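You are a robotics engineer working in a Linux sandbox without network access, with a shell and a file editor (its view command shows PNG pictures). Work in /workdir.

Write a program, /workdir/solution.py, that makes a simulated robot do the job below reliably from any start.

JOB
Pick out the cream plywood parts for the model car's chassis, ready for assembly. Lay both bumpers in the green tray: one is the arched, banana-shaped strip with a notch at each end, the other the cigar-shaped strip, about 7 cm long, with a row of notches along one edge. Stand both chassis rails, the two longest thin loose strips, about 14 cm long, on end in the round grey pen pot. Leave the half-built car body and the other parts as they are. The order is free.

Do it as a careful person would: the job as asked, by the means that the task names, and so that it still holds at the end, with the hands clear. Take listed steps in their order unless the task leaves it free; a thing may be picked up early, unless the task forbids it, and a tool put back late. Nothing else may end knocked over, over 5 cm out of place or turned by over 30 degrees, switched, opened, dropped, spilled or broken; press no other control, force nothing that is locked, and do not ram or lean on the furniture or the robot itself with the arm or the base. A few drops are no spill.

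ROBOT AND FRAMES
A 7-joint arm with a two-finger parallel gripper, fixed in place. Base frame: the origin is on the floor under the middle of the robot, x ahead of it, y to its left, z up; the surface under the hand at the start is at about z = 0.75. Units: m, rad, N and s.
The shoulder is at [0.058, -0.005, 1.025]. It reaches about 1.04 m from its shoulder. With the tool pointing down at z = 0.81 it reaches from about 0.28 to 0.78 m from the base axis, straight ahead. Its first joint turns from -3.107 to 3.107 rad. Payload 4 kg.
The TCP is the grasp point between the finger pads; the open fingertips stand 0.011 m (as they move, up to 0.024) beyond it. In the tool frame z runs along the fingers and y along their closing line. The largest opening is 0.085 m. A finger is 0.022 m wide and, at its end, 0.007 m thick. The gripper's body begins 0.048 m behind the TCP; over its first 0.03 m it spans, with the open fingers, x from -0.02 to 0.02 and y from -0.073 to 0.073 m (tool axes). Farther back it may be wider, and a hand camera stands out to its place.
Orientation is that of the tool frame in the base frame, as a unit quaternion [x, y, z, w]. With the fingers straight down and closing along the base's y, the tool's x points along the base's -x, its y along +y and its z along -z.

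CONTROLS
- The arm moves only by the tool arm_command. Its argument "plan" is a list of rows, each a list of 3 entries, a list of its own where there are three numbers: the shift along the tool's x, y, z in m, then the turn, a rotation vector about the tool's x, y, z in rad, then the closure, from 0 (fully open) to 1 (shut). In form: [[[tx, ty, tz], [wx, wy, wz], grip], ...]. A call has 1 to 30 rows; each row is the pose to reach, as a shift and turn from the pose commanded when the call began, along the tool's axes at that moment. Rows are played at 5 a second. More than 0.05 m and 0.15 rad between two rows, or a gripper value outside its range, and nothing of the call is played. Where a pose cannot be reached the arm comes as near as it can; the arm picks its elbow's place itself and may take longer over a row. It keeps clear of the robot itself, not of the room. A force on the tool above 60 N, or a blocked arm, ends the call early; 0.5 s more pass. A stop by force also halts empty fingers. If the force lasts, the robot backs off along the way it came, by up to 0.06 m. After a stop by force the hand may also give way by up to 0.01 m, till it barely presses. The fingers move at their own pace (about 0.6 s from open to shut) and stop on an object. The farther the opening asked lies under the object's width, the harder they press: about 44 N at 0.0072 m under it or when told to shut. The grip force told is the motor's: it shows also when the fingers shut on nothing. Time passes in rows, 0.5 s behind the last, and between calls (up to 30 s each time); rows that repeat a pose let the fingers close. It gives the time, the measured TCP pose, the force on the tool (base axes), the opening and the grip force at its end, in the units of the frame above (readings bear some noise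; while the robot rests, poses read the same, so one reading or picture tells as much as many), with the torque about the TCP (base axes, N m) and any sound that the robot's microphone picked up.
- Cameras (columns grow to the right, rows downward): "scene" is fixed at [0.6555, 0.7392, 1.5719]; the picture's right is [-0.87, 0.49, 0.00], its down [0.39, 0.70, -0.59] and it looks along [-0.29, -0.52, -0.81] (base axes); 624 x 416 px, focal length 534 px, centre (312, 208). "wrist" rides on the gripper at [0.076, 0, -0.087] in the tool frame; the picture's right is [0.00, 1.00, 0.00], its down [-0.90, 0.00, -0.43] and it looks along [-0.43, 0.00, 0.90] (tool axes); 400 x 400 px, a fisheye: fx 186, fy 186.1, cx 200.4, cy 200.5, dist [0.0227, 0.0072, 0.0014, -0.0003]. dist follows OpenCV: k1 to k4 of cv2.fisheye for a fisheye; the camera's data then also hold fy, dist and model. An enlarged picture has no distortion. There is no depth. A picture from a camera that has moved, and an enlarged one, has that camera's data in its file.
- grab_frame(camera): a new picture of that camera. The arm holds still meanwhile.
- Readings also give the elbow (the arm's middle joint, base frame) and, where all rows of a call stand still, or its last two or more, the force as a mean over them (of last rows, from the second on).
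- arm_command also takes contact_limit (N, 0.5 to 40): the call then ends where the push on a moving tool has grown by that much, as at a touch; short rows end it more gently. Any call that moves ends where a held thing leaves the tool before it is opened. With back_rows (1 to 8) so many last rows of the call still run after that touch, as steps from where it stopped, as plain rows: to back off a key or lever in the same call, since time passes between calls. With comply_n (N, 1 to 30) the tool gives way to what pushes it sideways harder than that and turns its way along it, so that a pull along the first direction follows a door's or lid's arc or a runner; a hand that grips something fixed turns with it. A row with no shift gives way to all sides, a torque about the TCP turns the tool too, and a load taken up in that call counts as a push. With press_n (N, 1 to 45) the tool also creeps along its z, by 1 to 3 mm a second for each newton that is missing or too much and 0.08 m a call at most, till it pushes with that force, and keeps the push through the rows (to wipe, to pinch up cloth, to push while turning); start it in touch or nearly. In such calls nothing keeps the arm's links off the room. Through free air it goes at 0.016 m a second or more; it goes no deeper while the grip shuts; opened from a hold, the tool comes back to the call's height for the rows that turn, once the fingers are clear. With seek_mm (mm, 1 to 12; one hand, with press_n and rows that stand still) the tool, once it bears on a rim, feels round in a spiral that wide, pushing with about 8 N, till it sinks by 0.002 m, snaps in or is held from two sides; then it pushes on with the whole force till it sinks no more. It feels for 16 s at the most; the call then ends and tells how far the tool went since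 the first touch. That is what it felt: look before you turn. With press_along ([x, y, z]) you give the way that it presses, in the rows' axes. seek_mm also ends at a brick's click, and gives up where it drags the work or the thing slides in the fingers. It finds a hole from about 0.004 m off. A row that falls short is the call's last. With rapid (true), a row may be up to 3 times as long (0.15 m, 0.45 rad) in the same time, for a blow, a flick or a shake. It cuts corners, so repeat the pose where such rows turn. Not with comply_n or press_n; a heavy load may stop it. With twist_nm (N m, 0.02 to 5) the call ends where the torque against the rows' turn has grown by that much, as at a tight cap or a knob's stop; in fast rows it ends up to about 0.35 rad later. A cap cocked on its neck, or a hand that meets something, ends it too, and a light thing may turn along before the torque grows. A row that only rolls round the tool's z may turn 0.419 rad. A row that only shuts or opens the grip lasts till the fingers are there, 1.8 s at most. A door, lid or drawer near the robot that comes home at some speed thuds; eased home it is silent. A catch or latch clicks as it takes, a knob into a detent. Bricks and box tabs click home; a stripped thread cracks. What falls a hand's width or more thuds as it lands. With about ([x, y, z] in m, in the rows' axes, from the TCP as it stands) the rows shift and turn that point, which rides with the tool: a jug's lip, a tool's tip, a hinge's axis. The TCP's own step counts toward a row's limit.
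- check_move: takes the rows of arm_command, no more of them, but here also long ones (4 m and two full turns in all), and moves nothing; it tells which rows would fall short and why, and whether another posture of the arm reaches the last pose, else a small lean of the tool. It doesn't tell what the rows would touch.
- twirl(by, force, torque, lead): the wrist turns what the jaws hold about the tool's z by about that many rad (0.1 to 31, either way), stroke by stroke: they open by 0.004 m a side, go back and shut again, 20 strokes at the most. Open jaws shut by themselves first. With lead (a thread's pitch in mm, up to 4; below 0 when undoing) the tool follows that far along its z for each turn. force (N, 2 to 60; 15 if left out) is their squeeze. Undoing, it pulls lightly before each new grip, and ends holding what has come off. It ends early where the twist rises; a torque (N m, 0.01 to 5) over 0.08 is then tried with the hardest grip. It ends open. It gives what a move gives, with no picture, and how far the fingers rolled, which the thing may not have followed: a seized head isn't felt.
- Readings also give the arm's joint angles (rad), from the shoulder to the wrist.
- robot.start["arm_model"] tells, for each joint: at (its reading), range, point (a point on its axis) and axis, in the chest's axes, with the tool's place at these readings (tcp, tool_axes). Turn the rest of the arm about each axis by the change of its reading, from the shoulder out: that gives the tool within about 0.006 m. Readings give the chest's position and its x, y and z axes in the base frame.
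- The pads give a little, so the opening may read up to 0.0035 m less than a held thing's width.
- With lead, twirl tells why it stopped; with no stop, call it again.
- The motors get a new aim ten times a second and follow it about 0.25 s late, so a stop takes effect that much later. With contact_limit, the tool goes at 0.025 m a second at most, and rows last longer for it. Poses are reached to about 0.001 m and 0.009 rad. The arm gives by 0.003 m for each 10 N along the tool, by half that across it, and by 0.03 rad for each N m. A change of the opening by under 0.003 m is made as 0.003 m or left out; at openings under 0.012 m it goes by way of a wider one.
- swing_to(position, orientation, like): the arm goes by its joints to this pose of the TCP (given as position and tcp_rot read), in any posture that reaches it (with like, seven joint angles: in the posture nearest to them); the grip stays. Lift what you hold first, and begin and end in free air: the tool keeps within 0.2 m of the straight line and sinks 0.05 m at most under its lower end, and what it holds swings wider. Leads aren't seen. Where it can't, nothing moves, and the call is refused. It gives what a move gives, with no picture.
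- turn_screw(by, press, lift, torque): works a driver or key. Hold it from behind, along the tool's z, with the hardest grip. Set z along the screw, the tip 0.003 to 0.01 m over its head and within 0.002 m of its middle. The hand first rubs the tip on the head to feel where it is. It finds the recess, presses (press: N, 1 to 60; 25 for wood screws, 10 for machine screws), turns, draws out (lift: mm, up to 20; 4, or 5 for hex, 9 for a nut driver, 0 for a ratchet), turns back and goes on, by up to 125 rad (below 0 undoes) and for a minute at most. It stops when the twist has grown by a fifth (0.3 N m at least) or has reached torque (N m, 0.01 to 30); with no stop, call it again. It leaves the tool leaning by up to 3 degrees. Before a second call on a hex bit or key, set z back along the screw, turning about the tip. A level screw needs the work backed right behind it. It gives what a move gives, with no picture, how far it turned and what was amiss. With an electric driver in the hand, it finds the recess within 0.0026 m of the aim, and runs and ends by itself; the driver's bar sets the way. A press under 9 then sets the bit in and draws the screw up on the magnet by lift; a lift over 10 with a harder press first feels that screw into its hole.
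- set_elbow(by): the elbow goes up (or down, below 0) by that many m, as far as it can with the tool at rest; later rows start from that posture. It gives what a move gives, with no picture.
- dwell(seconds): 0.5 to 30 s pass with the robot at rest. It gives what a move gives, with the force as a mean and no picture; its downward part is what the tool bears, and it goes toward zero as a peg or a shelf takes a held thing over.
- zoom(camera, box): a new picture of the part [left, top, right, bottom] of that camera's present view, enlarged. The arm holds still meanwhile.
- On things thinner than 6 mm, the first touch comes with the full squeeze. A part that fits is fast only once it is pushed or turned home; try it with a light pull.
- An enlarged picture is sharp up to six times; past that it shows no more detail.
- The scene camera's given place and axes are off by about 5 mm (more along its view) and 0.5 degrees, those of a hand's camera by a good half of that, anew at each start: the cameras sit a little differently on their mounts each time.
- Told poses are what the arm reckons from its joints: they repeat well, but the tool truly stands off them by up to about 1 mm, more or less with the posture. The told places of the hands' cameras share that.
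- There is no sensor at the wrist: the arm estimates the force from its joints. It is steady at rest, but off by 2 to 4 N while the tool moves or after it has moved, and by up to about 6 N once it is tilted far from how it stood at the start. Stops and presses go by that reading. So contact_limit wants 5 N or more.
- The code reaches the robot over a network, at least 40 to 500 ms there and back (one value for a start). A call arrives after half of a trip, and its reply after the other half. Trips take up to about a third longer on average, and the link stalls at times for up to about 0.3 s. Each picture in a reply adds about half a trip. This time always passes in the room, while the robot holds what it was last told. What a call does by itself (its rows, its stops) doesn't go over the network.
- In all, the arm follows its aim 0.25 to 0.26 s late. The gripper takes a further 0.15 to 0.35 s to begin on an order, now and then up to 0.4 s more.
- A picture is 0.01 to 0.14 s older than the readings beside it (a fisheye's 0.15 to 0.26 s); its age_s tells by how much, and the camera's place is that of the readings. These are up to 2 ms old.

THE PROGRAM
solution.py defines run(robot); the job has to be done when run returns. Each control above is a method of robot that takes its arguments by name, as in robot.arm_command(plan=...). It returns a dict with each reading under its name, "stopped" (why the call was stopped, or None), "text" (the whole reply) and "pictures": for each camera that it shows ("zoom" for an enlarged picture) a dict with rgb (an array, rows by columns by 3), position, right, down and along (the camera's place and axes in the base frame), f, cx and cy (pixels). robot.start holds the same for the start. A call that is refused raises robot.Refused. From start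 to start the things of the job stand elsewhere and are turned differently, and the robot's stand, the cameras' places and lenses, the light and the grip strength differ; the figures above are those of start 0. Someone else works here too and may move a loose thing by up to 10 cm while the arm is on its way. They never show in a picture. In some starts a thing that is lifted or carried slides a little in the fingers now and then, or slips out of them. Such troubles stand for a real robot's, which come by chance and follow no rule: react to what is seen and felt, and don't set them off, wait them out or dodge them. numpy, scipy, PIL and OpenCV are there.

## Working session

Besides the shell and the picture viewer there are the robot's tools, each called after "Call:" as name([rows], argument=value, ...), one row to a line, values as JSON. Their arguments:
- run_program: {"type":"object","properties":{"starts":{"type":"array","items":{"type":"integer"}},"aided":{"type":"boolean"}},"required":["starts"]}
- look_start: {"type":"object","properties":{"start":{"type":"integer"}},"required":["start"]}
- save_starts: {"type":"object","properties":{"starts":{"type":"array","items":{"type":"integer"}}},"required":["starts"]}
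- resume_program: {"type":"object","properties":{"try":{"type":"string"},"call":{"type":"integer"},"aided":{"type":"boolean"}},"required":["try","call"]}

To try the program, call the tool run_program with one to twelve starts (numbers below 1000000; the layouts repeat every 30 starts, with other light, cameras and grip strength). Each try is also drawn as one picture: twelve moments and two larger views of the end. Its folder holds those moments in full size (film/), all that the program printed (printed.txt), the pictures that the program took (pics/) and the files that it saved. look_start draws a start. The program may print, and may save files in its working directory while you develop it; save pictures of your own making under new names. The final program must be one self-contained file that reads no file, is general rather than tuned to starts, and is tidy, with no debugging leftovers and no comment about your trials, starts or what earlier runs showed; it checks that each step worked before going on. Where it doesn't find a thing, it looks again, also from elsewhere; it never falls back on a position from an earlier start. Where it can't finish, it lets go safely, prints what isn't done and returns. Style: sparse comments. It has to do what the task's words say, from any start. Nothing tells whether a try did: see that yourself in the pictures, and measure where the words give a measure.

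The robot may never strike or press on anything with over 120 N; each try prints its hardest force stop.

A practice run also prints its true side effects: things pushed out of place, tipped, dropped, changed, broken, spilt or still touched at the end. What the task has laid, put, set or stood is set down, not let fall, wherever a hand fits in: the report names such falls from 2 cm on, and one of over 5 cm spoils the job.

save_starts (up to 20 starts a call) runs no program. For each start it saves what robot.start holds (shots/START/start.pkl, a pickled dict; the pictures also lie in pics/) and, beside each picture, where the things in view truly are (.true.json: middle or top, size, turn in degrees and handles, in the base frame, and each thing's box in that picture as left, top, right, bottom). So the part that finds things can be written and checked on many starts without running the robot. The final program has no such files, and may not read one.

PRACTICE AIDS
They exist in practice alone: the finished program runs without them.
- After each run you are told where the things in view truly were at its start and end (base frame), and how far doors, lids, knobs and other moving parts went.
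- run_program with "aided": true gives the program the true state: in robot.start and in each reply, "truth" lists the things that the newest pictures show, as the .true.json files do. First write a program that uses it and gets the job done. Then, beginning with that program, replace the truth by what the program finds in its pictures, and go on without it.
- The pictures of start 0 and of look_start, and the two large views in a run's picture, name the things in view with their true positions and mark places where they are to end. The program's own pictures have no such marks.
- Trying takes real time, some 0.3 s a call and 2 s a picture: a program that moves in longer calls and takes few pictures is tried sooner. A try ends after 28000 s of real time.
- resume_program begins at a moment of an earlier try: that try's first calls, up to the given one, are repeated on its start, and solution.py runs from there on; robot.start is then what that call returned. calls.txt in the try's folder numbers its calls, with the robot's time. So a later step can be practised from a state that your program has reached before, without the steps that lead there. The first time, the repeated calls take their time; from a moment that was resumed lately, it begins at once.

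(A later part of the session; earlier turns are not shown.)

```bash
cd /workdir && sed -n 1,330p src/d_job.py
```

```text
# ---------------------------------------------------------------- grasps and placements

LOOK_HEIGHT = TABLE + 0.205
APPROACH = 0.11
HOVER = 0.03
POT_HOVER = 0.15
RAIL_LEAN = np.radians(14)
RELEASE_GAP = 0.025
SURE = 0.78


@lru_cache(None)
def waist(shape, along, reach):
    """How flat pads of some length close on a shape: the middle, the width and their heading."""
    fits = []
    for skew in [0.0] if shape is RAIL else np.radians(np.arange(-24, 25, 2)):
        axes = turn(skew * UP)[:2, :2]
        local = (shape.edge - [along, 0]) @ axes
        across = local[np.abs(local[:, 0]) < reach / 2 + 0.001, 1]
        fits.append(([along, 0] + axes[:, 1] * (across.min() + across.max()) / 2, np.ptp(across), skew))
    return min(fits, key=lambda fit: fit[1] + 0.002 * abs(fit[2]))


@dataclass
class Grasp:
    """A pinch across a lying part, with the corners of tilted pads."""
    along: float
    facing: int
    tilt: float

    def on(self, part):
        """The pose with the fingertips on the part's bed, the opening for it, and the width held."""
        reach = 0.0025 / abs(np.sin(self.tilt))
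        middle, width, skew = waist(part.shape, self.along, reach)
        gap = width + (0.012 if part.shape is RAIL else 0.008)
        way = self.facing * part.axes @ heading(skew)
        pose = Pose(np.zeros(3), np.arctan2(way[1], way[0]), self.tilt)
        pinch = np.array([np.sign(self.tilt) * (reach / 2 - PAD_HALF), 0, tip_length(gap)])
        p = part.points(middle) - pose.R @ pinch
        p[2] = part.centre[2] - PLY - (tip_corners(gap) @ pose.R[2]).min()
        return replace(pose, p=p).unwound(), gap, width


def grasp_options(shape):
    """Grasps with their costs: a bumper by its middle, a rail by one end with the hand leaning back."""
    if shape is RAIL:
        spots = [(-0.057, 1, 0), (0.061, -1, 0.15)]
        tilts = [(30, 0), (20, 0.3), (38, 0.5), (12, 1.2)]
    else:
        spots = [(x / 1000, facing, (x / 12) ** 2)
                 for x in (0, 4, -4, 8, -8, 12, -12, 18, -18) for facing in (1, -1)]
        tilts = [(sign * a, cost) for a, cost in ((14, 0), (21, 0.3), (29, 0.7)) for sign in (1, -1)]
    return [(a + b, Grasp(along, facing, np.radians(tilt)))
            for (along, facing, a), (tilt, b) in product(spots, tilts)]


def shortfall(distance, wanted):
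    """A cost that is zero from the wanted distance on and large at a collision."""
    lack = max(1 - distance / wanted, 0)
    return 3 * lack ** 2 + 4 * (distance < 0.001)


def cheapest(options, extra, tries):
    """Rank (cost, option) pairs, working out the extra cost only where it could matter."""
    ranked = []
    for cost, option in sorted(options, key=lambda pair: pair[0])[:tries]:
        if len(ranked) > 2 and cost > ranked[2][0] - 0.3 or ranked and ranked[0][0] < cost - 0.5:
            break
        more = extra(option)
        if np.isfinite(more):
            ranked = sorted(ranked + [(cost + more, option)], key=lambda pair: pair[0])
    return ranked


def resting(held, spot, yaw, tip=0.0):
    """The pose that has a held part lying on a spot, level but for a tip."""
    level = np.clip(np.arctan(held.axes[2, 0] / held.axes[0, 0]), -0.8, 0.8)
    pose = Pose(np.zeros(3), yaw, level + tip)
    part = pose.carry(held)
    lowest = min(part.outline()[:, 2].min() - PLY, (tip_corners(0.016) @ pose.R[2]).min())
    return replace(pose, p=spot - at_height(part.centre, lowest)).unwound()


def lay_options(tray, held, laid):
    """Poses that lay a held bumper in the tray, with their costs."""
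    slots = [(side * 0.026, 0, yaw) for side in (1, -1) for yaw in (55, 70, 110, 125)]
    slots += [(0, side * 0.017, 0) for side in (1, -1)]
    if len(laid):
        slots += product((-0.034, -0.017, 0.017, 0.034), (-0.018, 0, 0.018), range(0, 180, 30))
    obstacles = np.vstack([tray.walls(), laid])
    options = []
    for (x, y, yaw), flip, (tip, cost) in product(slots, (0, 180), ((0, 0), (0.2, 3), (-0.2, 3))):
        pose = resting(held, tray.points([x, y], TRAY_FLOOR), tray.yaw + np.radians(yaw + flip), tip)
        room = min(tray.room(pose.carry(held).outline()).min(), clearance(pose, RELEASE_GAP, obstacles, held))
        options.append((cost + shortfall(room, 0.011), pose))
    return options


def stand_options(pot, held, standing):
    """Poses that set a held rail's free end on the pot's floor, its top leaning near the far rim."""
    way = held.axes[:, 0] * np.sign(held.axes[:, 0] @ [0.8, 0, 0.6])
    foot = held.centre + way * RAIL.length / 2 - held.axes[:, 2] * PLY / 2
    tilt = RAIL_LEAN - np.arctan2(way[0], way[2])
    others = np.vstack([np.linspace(a, b, 40) for a, b in standing] + [np.zeros((0, 3))])
    spots = ((0.011, 0.002), (-0.011, 0.002), (0.014, -0.01), (-0.014, -0.01))
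    options = []
    for bearing, (aside, back) in product(np.radians(np.arange(-165, 166, 15)), spots):
        pose = Pose(np.zeros(3), np.arctan2(pot[1], pot[0]) + bearing, tilt)
        spot = at_height(pot, POT_FLOOR) - back * heading(pose.yaw) + aside * heading(pose.yaw + np.pi / 2)
        pose = replace(pose, p=spot - pose.R @ foot)
        room = min(clearance(pose.shifted(up * UP), RELEASE_GAP, others, held) for up in (0, 0.03, 0.06, 0.09))
        options.append((shortfall(room - 0.006, 0.016) + 0.5 * (back < 0), pose))
    return options


def descent(goal, held):
    """The way down to a placing pose; it begins where the camera sees the place past the part."""
    if held.shape is not RAIL:
        return [goal.shifted(HOVER * UP), goal]
    hover, lookout = goal.shifted(POT_HOVER * UP), replace(goal, tilt=max(goal.tilt, -0.5))
    return [lookout.shifted(hover.carry(held).foot() - lookout.carry(held).foot()), hover, goal]


# ---------------------------------------------------------------- looking

class Bench:
    """What is known of the table and the things on it, and the looks that keep it up to date."""

    def __init__(self, robot, arm):
        self.robot, self.arm = robot, arm
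        pictures = robot.start["pictures"]
        self.home, self.home_view = arm.pose, View(pictures["wrist"])
        self.offset, self.calibrated = np.zeros(3), False
        self.table = table_outline([View(picture) for picture in pictures.values()])
        self.grid = Grid(np.maximum(self.table.min(0), -REACH) - 0.04,
                         np.minimum(self.table.max(0), REACH) + 0.04, 0.003)
        self.levels = np.linspace(TRAY_TOP + 0.004, CLUTTER_TOP, 9)
        self.solid = np.array([self.grid.fill(self.table)] * len(self.levels))
        self.pot = self.tray = None
        self.leads = {thing: [] for thing in ("pot", "tray", RAIL, CIGAR, BANANA)}
        self.fresh, self.laid, self.standing = set(), {}, []

    def workspace(self, grid):
        top = ndimage.binary_dilation(grid.fill(self.table), iterations=int(0.02 / grid.step))
        return top & (np.linalg.norm(grid.xy, axis=-1) < REACH)

    def frame(self, name):
        centre, yaw = (self.pot, 0.0) if name == "pot" else (self.tray.centre, self.tray.yaw)
        return Pose(at_height(centre, 0), yaw)

    def wrist_view(self, picture):
        tool = self.arm.measured.R
        return View(picture, tool @ self.offset, tool)

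    def zoom(self, points):
        """A wrist close-up that takes in some points."""
        now, view = self.arm.measured, self.home_view
        uv = view.pixels(((points - now.p) @ now.R - self.offset) @ self.home.R.T + self.home.p)
        size = np.array(view.blue.shape[::-1])
        half = np.clip(np.ptp(uv, axis=0).max() / 2 + 4, 20, 0.35 * size[0])
        middle = np.clip((uv.min(0) + uv.max(0)) / 2, half + 12, size - half - 12)
        box = [int(v) for v in np.r_[middle - half, middle + half]]
        return self.wrist_view(self.robot.zoom(camera="wrist", box=box)["pictures"]["zoom"])

    def calibrate(self):
        arm = self.arm
        pads = np.vstack([tip_corners(FULL_GAP), tip_corners(0.02) + [0.008, 0, 0]])
        views, gaps = [], []
        for gap in (FULL_GAP, 0.026):
            arm.grip(gap)
            views.append(self.zoom(arm.measured.p + pads @ arm.measured.R.T))
            gaps.append(arm.gap)
        offset, score = camera_offset(*views, gaps, arm.measured.p)
        if score > 0.5:
            self.offset, self.calibrated = offset, True

    def glance(self):
        """A wide wrist picture: it clears free space and brings pot and tray up to date."""
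        view = self.wrist_view(self.robot.grab_frame(camera="wrist")["pictures"]["wrist"])
        if self.arm.load is not None:
            view.hide(self.arm.measured.carry(self.arm.load))
        self.carve(view)
        grid = Grid.around(view.eye, 0.3, 0.003)
        allowed = self.workspace(grid)
        self.fresh = set()
        pot, score = find_pot(view, grid, allowed)
        shift = at_height(pot - self.pot, 0) if self.pot is not None else UP
        if score > (0.5 if np.linalg.norm(shift) < 0.012 else 1.15):
            self.standing = [(foot + shift, top + shift) for foot, top in self.standing]
            self.pot, self.leads["pot"] = pot, [pot]
            self.fresh.add("pot")
        tray = find_tray(view, grid, allowed)
        if tray:
            if self.tray is not None:
                tray.yaw = self.tray.yaw + wrap(2 * (tray.yaw - self.tray.yaw)) / 2
            self.tray, self.leads["tray"] = tray, [tray.centre]
            self.fresh.add("tray")
        return view

    def carve(self, view):
        """Space is free along every ray that ends on the table or on something small."""
        grid = Grid.around(view.eye, 0.45, 0.0015)
        ground = at_height(grid.xy, FACE)
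        seen = view.sees(ground) & (np.linalg.norm(ground - view.eye, axis=-1) < 0.5)
        low = view.top(np.maximum(view.bare, view.green), grid, FACE) > 0.5
        inland = ndimage.binary_erosion(grid.fill(self.table), iterations=20, border_value=1)
        labels, _ = ndimage.label(ndimage.binary_opening(~((low | ~inland) & seen)))
        free = (np.bincount(labels.ravel()) * grid.step ** 2 < 0.002)[labels] | (labels == 0)
        free = (ndimage.binary_erosion(free) & seen).astype(np.uint8)
        for layer, z in zip(self.solid, self.levels):
            cells = (view.onto(at_height(self.grid.xy, z), FACE)[..., :2] - grid.low) / grid.step
            layer &= cv2.remap(free, cells.astype(np.float32), None, cv2.INTER_NEAREST) == 0

    def survey(self):
        """Note where the scene camera suggests to look for each thing."""
        whole = View(self.robot.grab_frame(camera="scene")["pictures"]["scene"])
        area = self.workspace(self.grid)
        (pot, score), tray = find_pot(whole, self.grid, area), find_tray(whole, self.grid, area)
        self.leads["pot"] = [pot] if score > 0.7 else []
        self.leads["tray"] = [tray.centre] if tray else []
        ground, size = at_height(self.grid.xy[area], FACE), np.array(whole.blue.shape[::-1])
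        ground = ground[whole.sees(ground)]
        found = []
        if len(ground):
            uv = whole.pixels(ground)
            span = size * np.clip(0.0013 / whole.grain(ground.mean(0)), 0.4, 0.6)
            low, high = np.minimum(uv.min(0), size - span), np.maximum(uv.max(0) - span, 0)
            counts = np.ceil(np.maximum(high - low, 0) / (0.7 * span)).astype(int) + 1
            for corner in product(*map(np.linspace, low, high, counts)):
                inside = np.all((uv > corner) & (uv < corner + span), 1)
                if inside.mean() > 0.04:
                    box = [int(v) for v in np.r_[corner, corner + span]]
                    view = View(self.robot.zoom(camera="scene", box=box)["pictures"]["zoom"])
                    grid = Grid(ground[inside].min(0) - 0.03, ground[inside].max(0) + 0.03, 0.002)
                    for shape in (RAIL, CIGAR, BANANA):
                        found += find_parts(view, shape, grid, 3, self.workspace(grid))
        for shape in (RAIL, CIGAR, BANANA):
            spots = []
            for part in sorted(found, key=lambda p: -p.score):
                apart = all(np.linalg.norm(part.centre - spot) > 0.015 for spot in spots)
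                if part.shape is shape and part.score > 0.7 and apart:
                    spots.append(part.centre)
            self.leads[shape] = spots[:3]

    def go_over(self, spot):
        """Bring the wrist camera over a spot, high above everything."""
        arm = self.arm
        ahead = np.arctan2(spot[1], spot[0])
        radius = np.clip(np.hypot(*spot[:2]) - 0.076, 0.33, 0.7)
        height = LOOK_HEIGHT
        if arm.load is not None:
            height += max(np.linalg.norm(arm.load.ends(), axis=1).max() - 0.05, 0)
        pose = arm.kinematics.drawn_in(Pose(at_height(radius * heading(ahead), height), ahead))
        arm.rise(height)
        if arm.load is None and (abs(arm.q[2]) > 0.7 or abs(arm.q[4]) > 1.7):
            arm.rise(height + 0.05)
            arm.swing(arm.kinematics.drawn_in(pose.shifted(0.05 * UP)))
        arm.go(pose)

    def look_at(self, spot):
        self.go_over(spot)
        if not self.calibrated and self.arm.load is None:
            self.calibrate()
        return self.glance()

    def places(self, thing):
        """Where to look: where it was seen last, where the scene camera has it now, then everywhere."""
        yield from self.leads[thing][:1]
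        self.go_over(self.home.p)
        self.arm.rise(self.home.p[2])
        self.survey()
        yield from list(self.leads[thing])
        ring = [r * heading(a) for r, step in ((0.42, 0.6), (0.68, 0.33)) for a in np.arange(-2, 2, step)]
        table = self.table.astype(np.float32)
        yield from sorted((p for p in ring if cv2.pointPolygonTest(table, tuple(p[:2]), False) > 0),
                          key=lambda p: np.arctan2(p[1], p[0]))

    def locate(self, name):
        """Find the pot or the tray and look at it from above."""
        for spot in self.places(name):
            self.look_at(spot)
            if name in self.fresh:
                if np.linalg.norm(self.leads[name][0] - spot[:2]) > 0.04:
                    self.look_at(self.leads[name][0])
                return
        raise Mishap(f"the {name} was not found")

    def inspect(self, shape, spot):
        """A close-up of a spot: the part if it lies there, and the view."""
        view = self.zoom(at_height(spot, FACE) + (shape.length / 2 + 0.028) * circle(16))
        parts = find_parts(view, shape, Grid.around(spot, shape.length / 2 + 0.04, 0.001), 2)
        return (settled(view, parts[0]) if parts and parts[0].score > SURE else None), view

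    def find(self, shape):
        """Find a loose part and look at it from above: (part, view), or None."""
        for spot in self.places(shape):
            grid = Grid.around(spot, 0.24, 0.002)
            seen = find_parts(self.look_at(spot), shape, grid, 5, self.workspace(grid))
            hints = [part.centre for part in seen[:2] if part.score > 0.7]
            if all(np.linalg.norm(hint[:2] - spot[:2]) > 0.02 for hint in hints):
                hints.append(spot)
            for hint in hints:
                part, view = self.inspect(shape, hint)
                if part and np.linalg.norm(part.centre[:2] - spot[:2]) > 0.05:
                    self.look_at(part.centre)
                    part, view = self.inspect(shape, part.centre)
                    if not part:
                        break
                if part:
                    others = [p for p in self.leads[shape] if np.linalg.norm(p - part.centre) > 0.035]
                    self.leads[shape] = [part.centre] + others
                    return part, view
        return None

    def confirm(self, part):
        """The part as seen from just above it, or None if it isn't there."""
        view = self.zoom(part.surroundings(0.3))
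        seen = fit_lying(view, part)
        return settled(view, seen) if seen.score > SURE - 0.05 else None

    def check_load(self):
        """See how the part sits in the fingers now."""
        arm = self.arm
        part, R = arm.measured.carry(arm.load), arm.measured.R
        pinch = arm.measured.p + R @ [0, 0, tip_length(arm.gap)]
        pinch = min(part.points(np.linspace([-0.5, 0], [0.5, 0], 60) * part.shape.length),
                    key=lambda p: np.linalg.norm(p - pinch))
        seen = fit_held(self.zoom(part.surroundings(0.35)), part, pinch, R[:, 1])
        if seen.score > 0.65:
            arm.load = arm.measured.take(seen)
```

```bash
cd /workdir && sed -n 331,800p src/d_job.py
```

```text
    def check_tray(self):
        """See which bumpers lie in the tray."""
        self.locate("tray")
        view = self.zoom(at_height(self.tray.centre, FACE) + 0.08 * circle(16))
        self.laid = {}
        for shape in (CIGAR, BANANA):
            for part in find_parts(view, shape, Grid.around(self.tray.centre, 0.09, 0.001), 2)[:1]:
                if part.score > SURE:
                    self.leads[shape] = [part.centre]
                    if self.in_tray(part):
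                        self.laid[shape] = self.frame("tray").take(settled(view, part))

    def in_tray(self, part):
        return self.tray.room(part.outline()).min() > -0.002

    def count_standing(self, expected):
        """See how many rails stand in the pot, from up to three places."""
        self.locate("pot")
        best = []
        for aside in (None, 0.07, -0.07):
            if aside:
                self.look_at(at_height(self.pot, 0) + aside * np.cross(UP, unit(at_height(self.pot, 0))))
            view = self.zoom(at_height(self.pot, POT_TOP + 0.04) + 0.065 * circle(16))
            best = max(best, find_standing(view, self.pot), key=len)
            if len(best) >= expected:
                self.standing = best
                break
        return len(best)

    def obstacles(self, with_pot=True):
        """Points on all that stands higher than a flat part."""
        shell = self.solid & ~ndimage.binary_erosion(self.solid)
        shell[:, ::2, ::2] = shell[:, 1::2, 1::2] = False
        level, row, col = np.nonzero(shell)
        cloud = np.column_stack([self.grid.xy[row, col], self.levels[level]])
        clouds = [cloud[np.linalg.norm(cloud[:, :2] - self.pot, axis=1) > POT_RADIUS + 0.008], self.tray.walls()]
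        if with_pot:
            clouds += [at_height(self.pot, z) + POT_RADIUS * circle(48) for z in np.linspace(FACE, POT_TOP, 14)]
            clouds += [at_height(self.pot, POT_TOP) + r * circle(24) for r in (0.01, 0.02, 0.03)]
            clouds += [np.linspace(low, top, 30) for foot, top in self.standing
                       for low in (foot, at_height(top, FACE))]
        return np.vstack(clouds)

    def contents(self):
        """Points on what lies in the tray."""
        outlines = [self.frame("tray").carry(part).outline() for part in self.laid.values()]
        return np.vstack(outlines + [np.zeros((0, 3))])


# ---------------------------------------------------------------- the job

class Job:
    def __init__(self, robot):
        self.troubles = (Mishap, robot.Refused)
        self.arm = Arm(robot)
        self.bench = Bench(robot, self.arm)
        self.stood, self.origin = 0, None

    def route(self, goal):
        """The lowest way to a pose that keeps the hand and its load clear, and wide of the pot."""
        arm, pot = self.arm, at_height(self.bench.pot, POT_TOP)
        obstacles = np.vstack([self.bench.obstacles()] + [pot + r * circle(48) for r in np.arange(0.06, 0.13, 0.02)])
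        for lift in np.arange(0, 0.26, 0.025):
            z = min(arm.pose.p[2], goal.p[2]) + lift
            way = [arm.kinematics.drawn_in(replace(pose, p=at_height(pose.p, max(z, pose.p[2]))))
                   for pose in (arm.pose, goal)]
            if all(clearance(pose, arm.gap, obstacles, arm.load) > 0.011
                   and pose.carry(arm.load).foot()[2] > TABLE + 0.02 for pose in between(way, 0.012, 0.08)):
                break
        return way + [goal]

    def deliveries(self, start, q, held, obstacles):
        """Ranked poses that put a held part in its place, the arm coming from start in posture q."""
        bench = self.bench
        if held.shape is RAIL:
            options = stand_options(bench.pot, held, bench.standing)
        else:
            options = lay_options(bench.tray, held, bench.contents())

        def extra(pose):
            strain = self.arm.kinematics.trace(q, [start] + descent(pose, held))[1]
            room = clearance(pose, RELEASE_GAP, obstacles)
            return strain + shortfall(room, 0.01) + 0.05 * abs(pose.yaw - start.yaw)

        return cheapest(options, extra, 150)

    def approach(self, pose):
        high = replace(pose, p=at_height(pose.p, self.arm.pose.p[2]))
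        return [self.arm.kinematics.drawn_in(high), pose.shifted(APPROACH * UP)]

    def choose_grasp(self, part, view, failed):
        """The best grasp that is clear of the neighbours and lets the part be put in its place."""
        arm, flat, tall = self.arm, litter(view, part), self.bench.obstacles()
        tall = tall[np.linalg.norm(tall[:, :2] - part.centre[:2], axis=1) < 0.3]
        beyond = self.bench.obstacles(with_pot=part.shape is not RAIL)
        options = []
        for cost, grasp in grasp_options(part.shape):
            pose, gap, _ = grasp.on(part)
            if arm.kinematics.in_reach(pose):
                cost += sum(1.0 * (grasp == other) + 0.5 * (grasp.tilt == other.tilt) for other in failed)
                cost += shortfall(clearance(pose, gap, flat), 0.004) + shortfall(clearance(pose, gap, tall), 0.012)
                options.append((cost, grasp))

        def extra(grasp):
            pose = grasp.on(part)[0]
            lifted = pose.shifted(HOVER * UP)
            q, strain = arm.kinematics.trace(arm.q, [arm.pose, *self.approach(pose), pose, lifted])
            ends = self.deliveries(lifted, q, pose.take(part), beyond) if q is not None else []
            return strain + ends[0][0] if ends else np.inf

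        for _, grasp in cheapest(options, extra, 400):
            pose = grasp.on(part)[0]
            if arm.can_follow(self.approach(pose) + [pose]):
                return grasp
        raise Mishap("there is no way to take it")

    def pick(self, part, grasp, insist):
        """Take a part; with insist, also where it is hard to see or lies on something."""
        arm, bench = self.arm, self.bench
        pose, gap, _ = grasp.on(part)
        arm.grip(gap)
        arm.go(*self.approach(pose))
        pot = bench.pot
        bench.glance()
        if np.linalg.norm(bench.pot - pot) > 0.012 and clearance(pose, gap, bench.obstacles()) < 0.01:
            raise Mishap("the pot was moved into the way")
        arm.go(pose.shifted(HOVER * UP), step=0.025)
        seen = bench.confirm(part)
        if seen is None and not insist:
            raise Mishap("it is not where it was")
        part = seen or part
        pose, gap, width = grasp.on(part)
        pose.yaw = arm.pose.yaw + wrap(pose.yaw - arm.pose.yaw)
        arm.go(pose.shifted(HOVER * UP))
        height = arm.touch(pose, 0.005, 0.005 + max(part.centre[2] - FACE, 0))
        if height is not None and height > (0.008 if insist else 0.002):
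            raise Mishap("a finger came down on something")
        for opening in (width - 0.004, 0):
            arm.grip(opening)
            if arm.squeeze < 6 or abs(arm.gap - width) > 0.004:
                arm.release(max(arm.gap + 0.004, width + 0.004))
                raise Mishap("the fingers missed it")
        self.origin = at_height(part.centre, part.centre[2] - PLY), arm.pose.yaw
        arm.load = arm.pose.take(part)
        arm.go(arm.pose.shifted(HOVER * UP), step=0.008)
        bench.check_load()

    def deliver(self):
        """Carry the load over its place, look again, and put it there once nothing has shifted."""
        arm, bench = self.arm, self.bench
        rail = arm.load.shape is RAIL
        name = "pot" if rail else "tray"
        for _ in range(6):
            for _, goal in self.deliveries(arm.pose, arm.q, arm.load, bench.obstacles(with_pot=not rail)):
                lookout, *rest = descent(goal, arm.load)
                way = self.route(lookout)
                if arm.can_follow(way + rest):
                    break
            else:
                raise Mishap(f"there is no way into the {name}")
            planned = bench.frame(name).take(goal.carry(arm.load))
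            arm.go(*way, step=0.025)
            bench.check_load()
            bench.glance()
            if name not in bench.fresh:
                bench.locate(name)
                continue
            drift = bench.frame(name).carry(planned).ends() - goal.carry(arm.load).ends()
            if np.linalg.norm(drift, axis=1).max() < 0.009:
                lower = np.argmin(goal.carry(arm.load).ends()[:, 2])
                goal = goal.shifted(drift[lower] if rail else at_height(drift.mean(0), 0))
                if self.stand(goal) if rail else self.lay(goal):
                    return
        raise Mishap(f"it could not be put into the {name}")

    def lay(self, goal):
        arm = self.arm
        arm.go(goal.shifted(HOVER * UP))
        height = arm.touch(goal, 0.006, 0.006)
        arrived = height is None or height < 0.005
        if arrived:
            arm.release(arm.gap + 0.008)
        arm.go(goal.shifted(HOVER * UP), step=0.012)
        return arrived

    def stand(self, goal):
        arm, bench = self.arm, self.bench
        arm.go(goal.shifted(POT_HOVER * UP))
        height = arm.touch(goal, 0.008, 0.012)
        bench.glance()
        foot, top = sorted(arm.pose.carry(arm.load).ends(), key=lambda end: end[2])
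        inside = "pot" in bench.fresh and np.linalg.norm(foot[:2] - bench.pot) < POT_RADIUS - 0.003
        if inside and (height is None or height < 0.015):
            arm.release(RELEASE_GAP)
            bench.standing.append((foot, top))
            self.stood += 1
            arm.go(arm.pose.shifted(-0.05 * arm.pose.R[:, 2]), step=0.012)
            return True
        if inside:
            bench.standing.append((at_height(foot, POT_FLOOR), foot))
        arm.go(goal.shifted(POT_HOVER * UP), step=0.015)
        return False

    def recover(self):
        """Put back whatever is held and take the hand up."""
        arm = self.arm
        for _ in range(3):
            try:
                if arm.load is not None:
                    arm.rise(arm.pose.p[2] + 0.02)
                    back = resting(arm.load, *self.origin)
                    arm.go(*self.route(back.shifted(HOVER * UP)), step=0.025)
                    arm.touch(back, 0.01, 0.01)
                    arm.release(arm.gap + 0.008)
                return arm.rise(LOOK_HEIGHT)
            except self.troubles as trouble:
                print("while backing off:", trouble)

    def fetch(self, shape):
        """Bring one loose part of a shape to its place."""
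        bench, failed, last = self.bench, [], None
        for _ in range(6):
            self.origin = None
            try:
                found = bench.find(shape)
                if found is None:
                    return print(f"{shape.name}: not found")
                part, view = found
                if shape is not RAIL and bench.in_tray(part):
                    return
                if last is None or np.linalg.norm(part.centre - last) > 0.01:
                    failed = []
                last = part.centre
                failed.append(self.choose_grasp(part, view, failed))
                self.pick(part, failed[-1], insist=len(failed) > 1)
                self.deliver()
                del bench.leads[shape][:1]
                return
            except self.troubles as trouble:
                print(f"{shape.name}: {trouble}")
                self.recover()
                if self.origin is not None:
                    bench.leads[shape][:1] = [at_height(self.arm.pose.p, FACE)]

    def check(self, shape):
        if shape is not RAIL:
            self.bench.check_tray()
        elif self.stood:
            self.stood = min(self.stood, self.bench.count_standing(self.stood))
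        else:
            self.bench.locate("pot")

    def undone(self):
        return [shape for shape in (CIGAR, BANANA) if shape not in self.bench.laid] + [RAIL] * (2 - self.stood)

    def run(self):
        self.bench.survey()
        for _ in range(3):
            try:
                self.check(CIGAR)
                self.check(RAIL)
                for shape in self.undone():
                    self.fetch(shape)
                    self.check(shape)
                self.check(CIGAR)
            except self.troubles as trouble:
                print(trouble)
            self.recover()
            if not self.undone():
                return print("Both bumpers lie in the tray and both rails stand in the pot.")
        print("Not in place:", ", ".join(shape.name for shape in self.undone()))


def run(robot):
    Job(robot).run()
```

Call:
run_program(starts=[0], aided=true)

```text
start 0: the program ran to its end; ended at 447 s after 236 calls; force stops 0; side effects: none; picture: runs/011_start0/film.png
truly, at the start (base frame, m): front bumper middle [0.577, 0.403, 0.751], turned 33.0 degrees; parts tray top [0.658, 0.207, 0.751], turned 40.0 degrees; rear bumper middle [0.571, 0.444, 0.751], turned -4.0 degrees; chassis rail middle [0.535, 0.259, 0.751], turned 64.0 degrees; pen pot middle [0.497, 0.411, 0.799], turned -54.0 degrees; chassis rail middle [0.177, 0.374, 0.751], turned -85.0 degrees; parts tray middle [0.658, 0.207, 0.758], turned 40.0 degrees
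truly, at the end (base frame, m): front bumper middle [0.679, 0.222, 0.753], turned -84.0 degrees; parts tray top [0.658, 0.207, 0.751], turned 40.0 degrees; rear bumper middle [0.64, 0.191, 0.753], turned -64.0 degrees; chassis rail middle [0.499, 0.415, 0.81], turned 87.0 degrees; pen pot middle [0.496, 0.41, 0.799], turned -54.0 degrees; chassis rail middle [0.487, 0.417, 0.812], turned -91.0 degrees; parts tray middle [0.658, 0.207, 0.758], turned 40.0 degrees; spoked wheel middle [0.697, 0.369, 0.751], turned 51.0 degrees; spoked wheel middle [0.731, 0.405, 0.751], turned 55.0 degrees; floor plate middle [0.704, 0.423, 0.754], turned -78.0 degrees; seat side middle [0.684, 0.435, 0.751], turned -23.0 degrees; spoked wheel middle [0.727, 0.445, 0.751], turned 39.0 degrees; wing mirror middle [0.668, 0.47, 0.751], turned -71.0 degrees; spoked wheel middle [0.756, 0.432, 0.751], turned 1.0 degrees; plywood sheet middle [0.891, 0.205, 0.751], turned 37.0 degrees; dashboard middle [0.583, 0.5, 0.751], turned -64.0 degrees
16, 0.4049, 0.8895] F=[0.8, 1.3, 0.1] gap=0.0129 g=43.8 q=[0.04, 0.79, -0.47, 1.93, -1.55, 0.54, -0.56]  
   #225 arm_command rows=21 t=430.1 p=[0.4813, 0.405, 0.8805] F=[3.1, 0.5, 0.6] gap=0.0129 g=43.5 q=[0.04, 0.81, -0.47, 1.93, -1.58, 0.54, -0.52] STOP stopped in row 12: the force on the tool changed by as much as was asked; the commanded po 
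 touch -> -0.0014 (0.0s)
   #226 grab_frame {'camera': 'wrist'}
 find_pot -> [[0.4928, 0.4063], 1.7454] (0.6s)
 find_tray -> None (0.0s)
   #227 arm_command rows=1 t=432.6 p=[0.4814, 0.405, 0.8807] F=[3.0, 0.2, -0.1] gap=0.0248 g=0.0 q=[0.04, 0.81, -0.47, 1.93, -1.58, 0.54, -0.52]  
   #228 arm_command rows=5 t=434.2 p=[0.4773, 0.3627, 0.9086] F=[1.9, 1.3, -1.3] gap=0.0248 g=0.1 q=[-0.04, 0.71, -0.44, 1.98, -1.45, 0.62, -0.62]  
 stand -> True (1.1s)
   #229 arm_command rows=3 t=435.4 p=[0.4778, 0.3636, 0.9547] F=[2.2, 1.0, -1.1] gap=0.0248 g=0.1 q=[-0.03, 0.6, -0.42, 1.95, -1.33, 0.67, -0.83]  
   #230 arm_command rows=24 t=440.9 p=[0.4376, 0.3591, 0.955] F=[2.1, 0.3, -1.0] gap=0.0248 g=0.1 q=[0.57, 0.66, -0.33, 1.26, 0.18, 1.33, -0.39]  
   #231 arm_command rows=2 t=442.0 p=[0.4344, 0.3581, 0.9551] F=[2.2, 0.3, -0.6] gap=0.0248 g=0.0 q=[0.55, 0.6, -0.37, 1.37, 0.22, 1.22, -0.24]  
   #232 grab_frame {'camera': 'wrist'}
 find_pot -> [[0.4987, 0.4111], 1.5104] (0.5s)
 find_tray -> Tray(centre=array([0.66022366, 0.20815815]), yaw=np.float64(3.8564845743143454), score=np.float64(0.7346048580225796)) (0.1s)
   #233 zoom {'camera': 'wrist', 'box': [116, 22, 285, 191]}
 find_standing -> [[[0.4867, 0.3951, 0.753], [0.4867, 0.4578, 0.8748]], [[0.5027, 0.3791, 0.753], [0.5051, 0.4576, 0.8652]]] (0.2s)
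 count_standing -> 2 (1.1s)
   #234 arm_command rows=7 t=445.6 p=[0.5878, 0.1852, 0.9551] F=[0.5, 1.0, -1.0] gap=0.0248 g=0.1 q=[0.19, 0.68, -0.27, 1.19, 0.18, 1.29, -0.15]  
   #235 grab_frame {'camera': 'wrist'}
 find_pot -> [[0.4986, 0.4103], 1.8066] (0.6s)
 find_tray -> Tray(centre=array([0.66071737, 0.2078992 ]), yaw=np.float64(0.7086264197054071), score=np.float64(0.8139145837433576)) (0.2s)
   #236 zoom {'camera': 'wrist', 'box': [144, 58, 258, 172]}
 find_parts -> [<cigar- c=[0.6819, 0.2222, 0.7585] yaw=-83.2 pitch=0.0 s=0.967>, <cigar- c=[0.6457, 0.1899, 0.7463] yaw=117.5 pitch=0.0 s=0.639>] (0.6s)
 find_parts -> [<banana c=[0.6427, 0.1914, 0.758] yaw=-63.2 pitch=0.0 s=0.975>, <banana c=[0.6844, 0.2223, 0.7492] yaw=95.5 pitch=0.0 s=0.582>] (0.6s)
Both bumpers lie in the tray and both rails stand in the pot.
cpu 132
```

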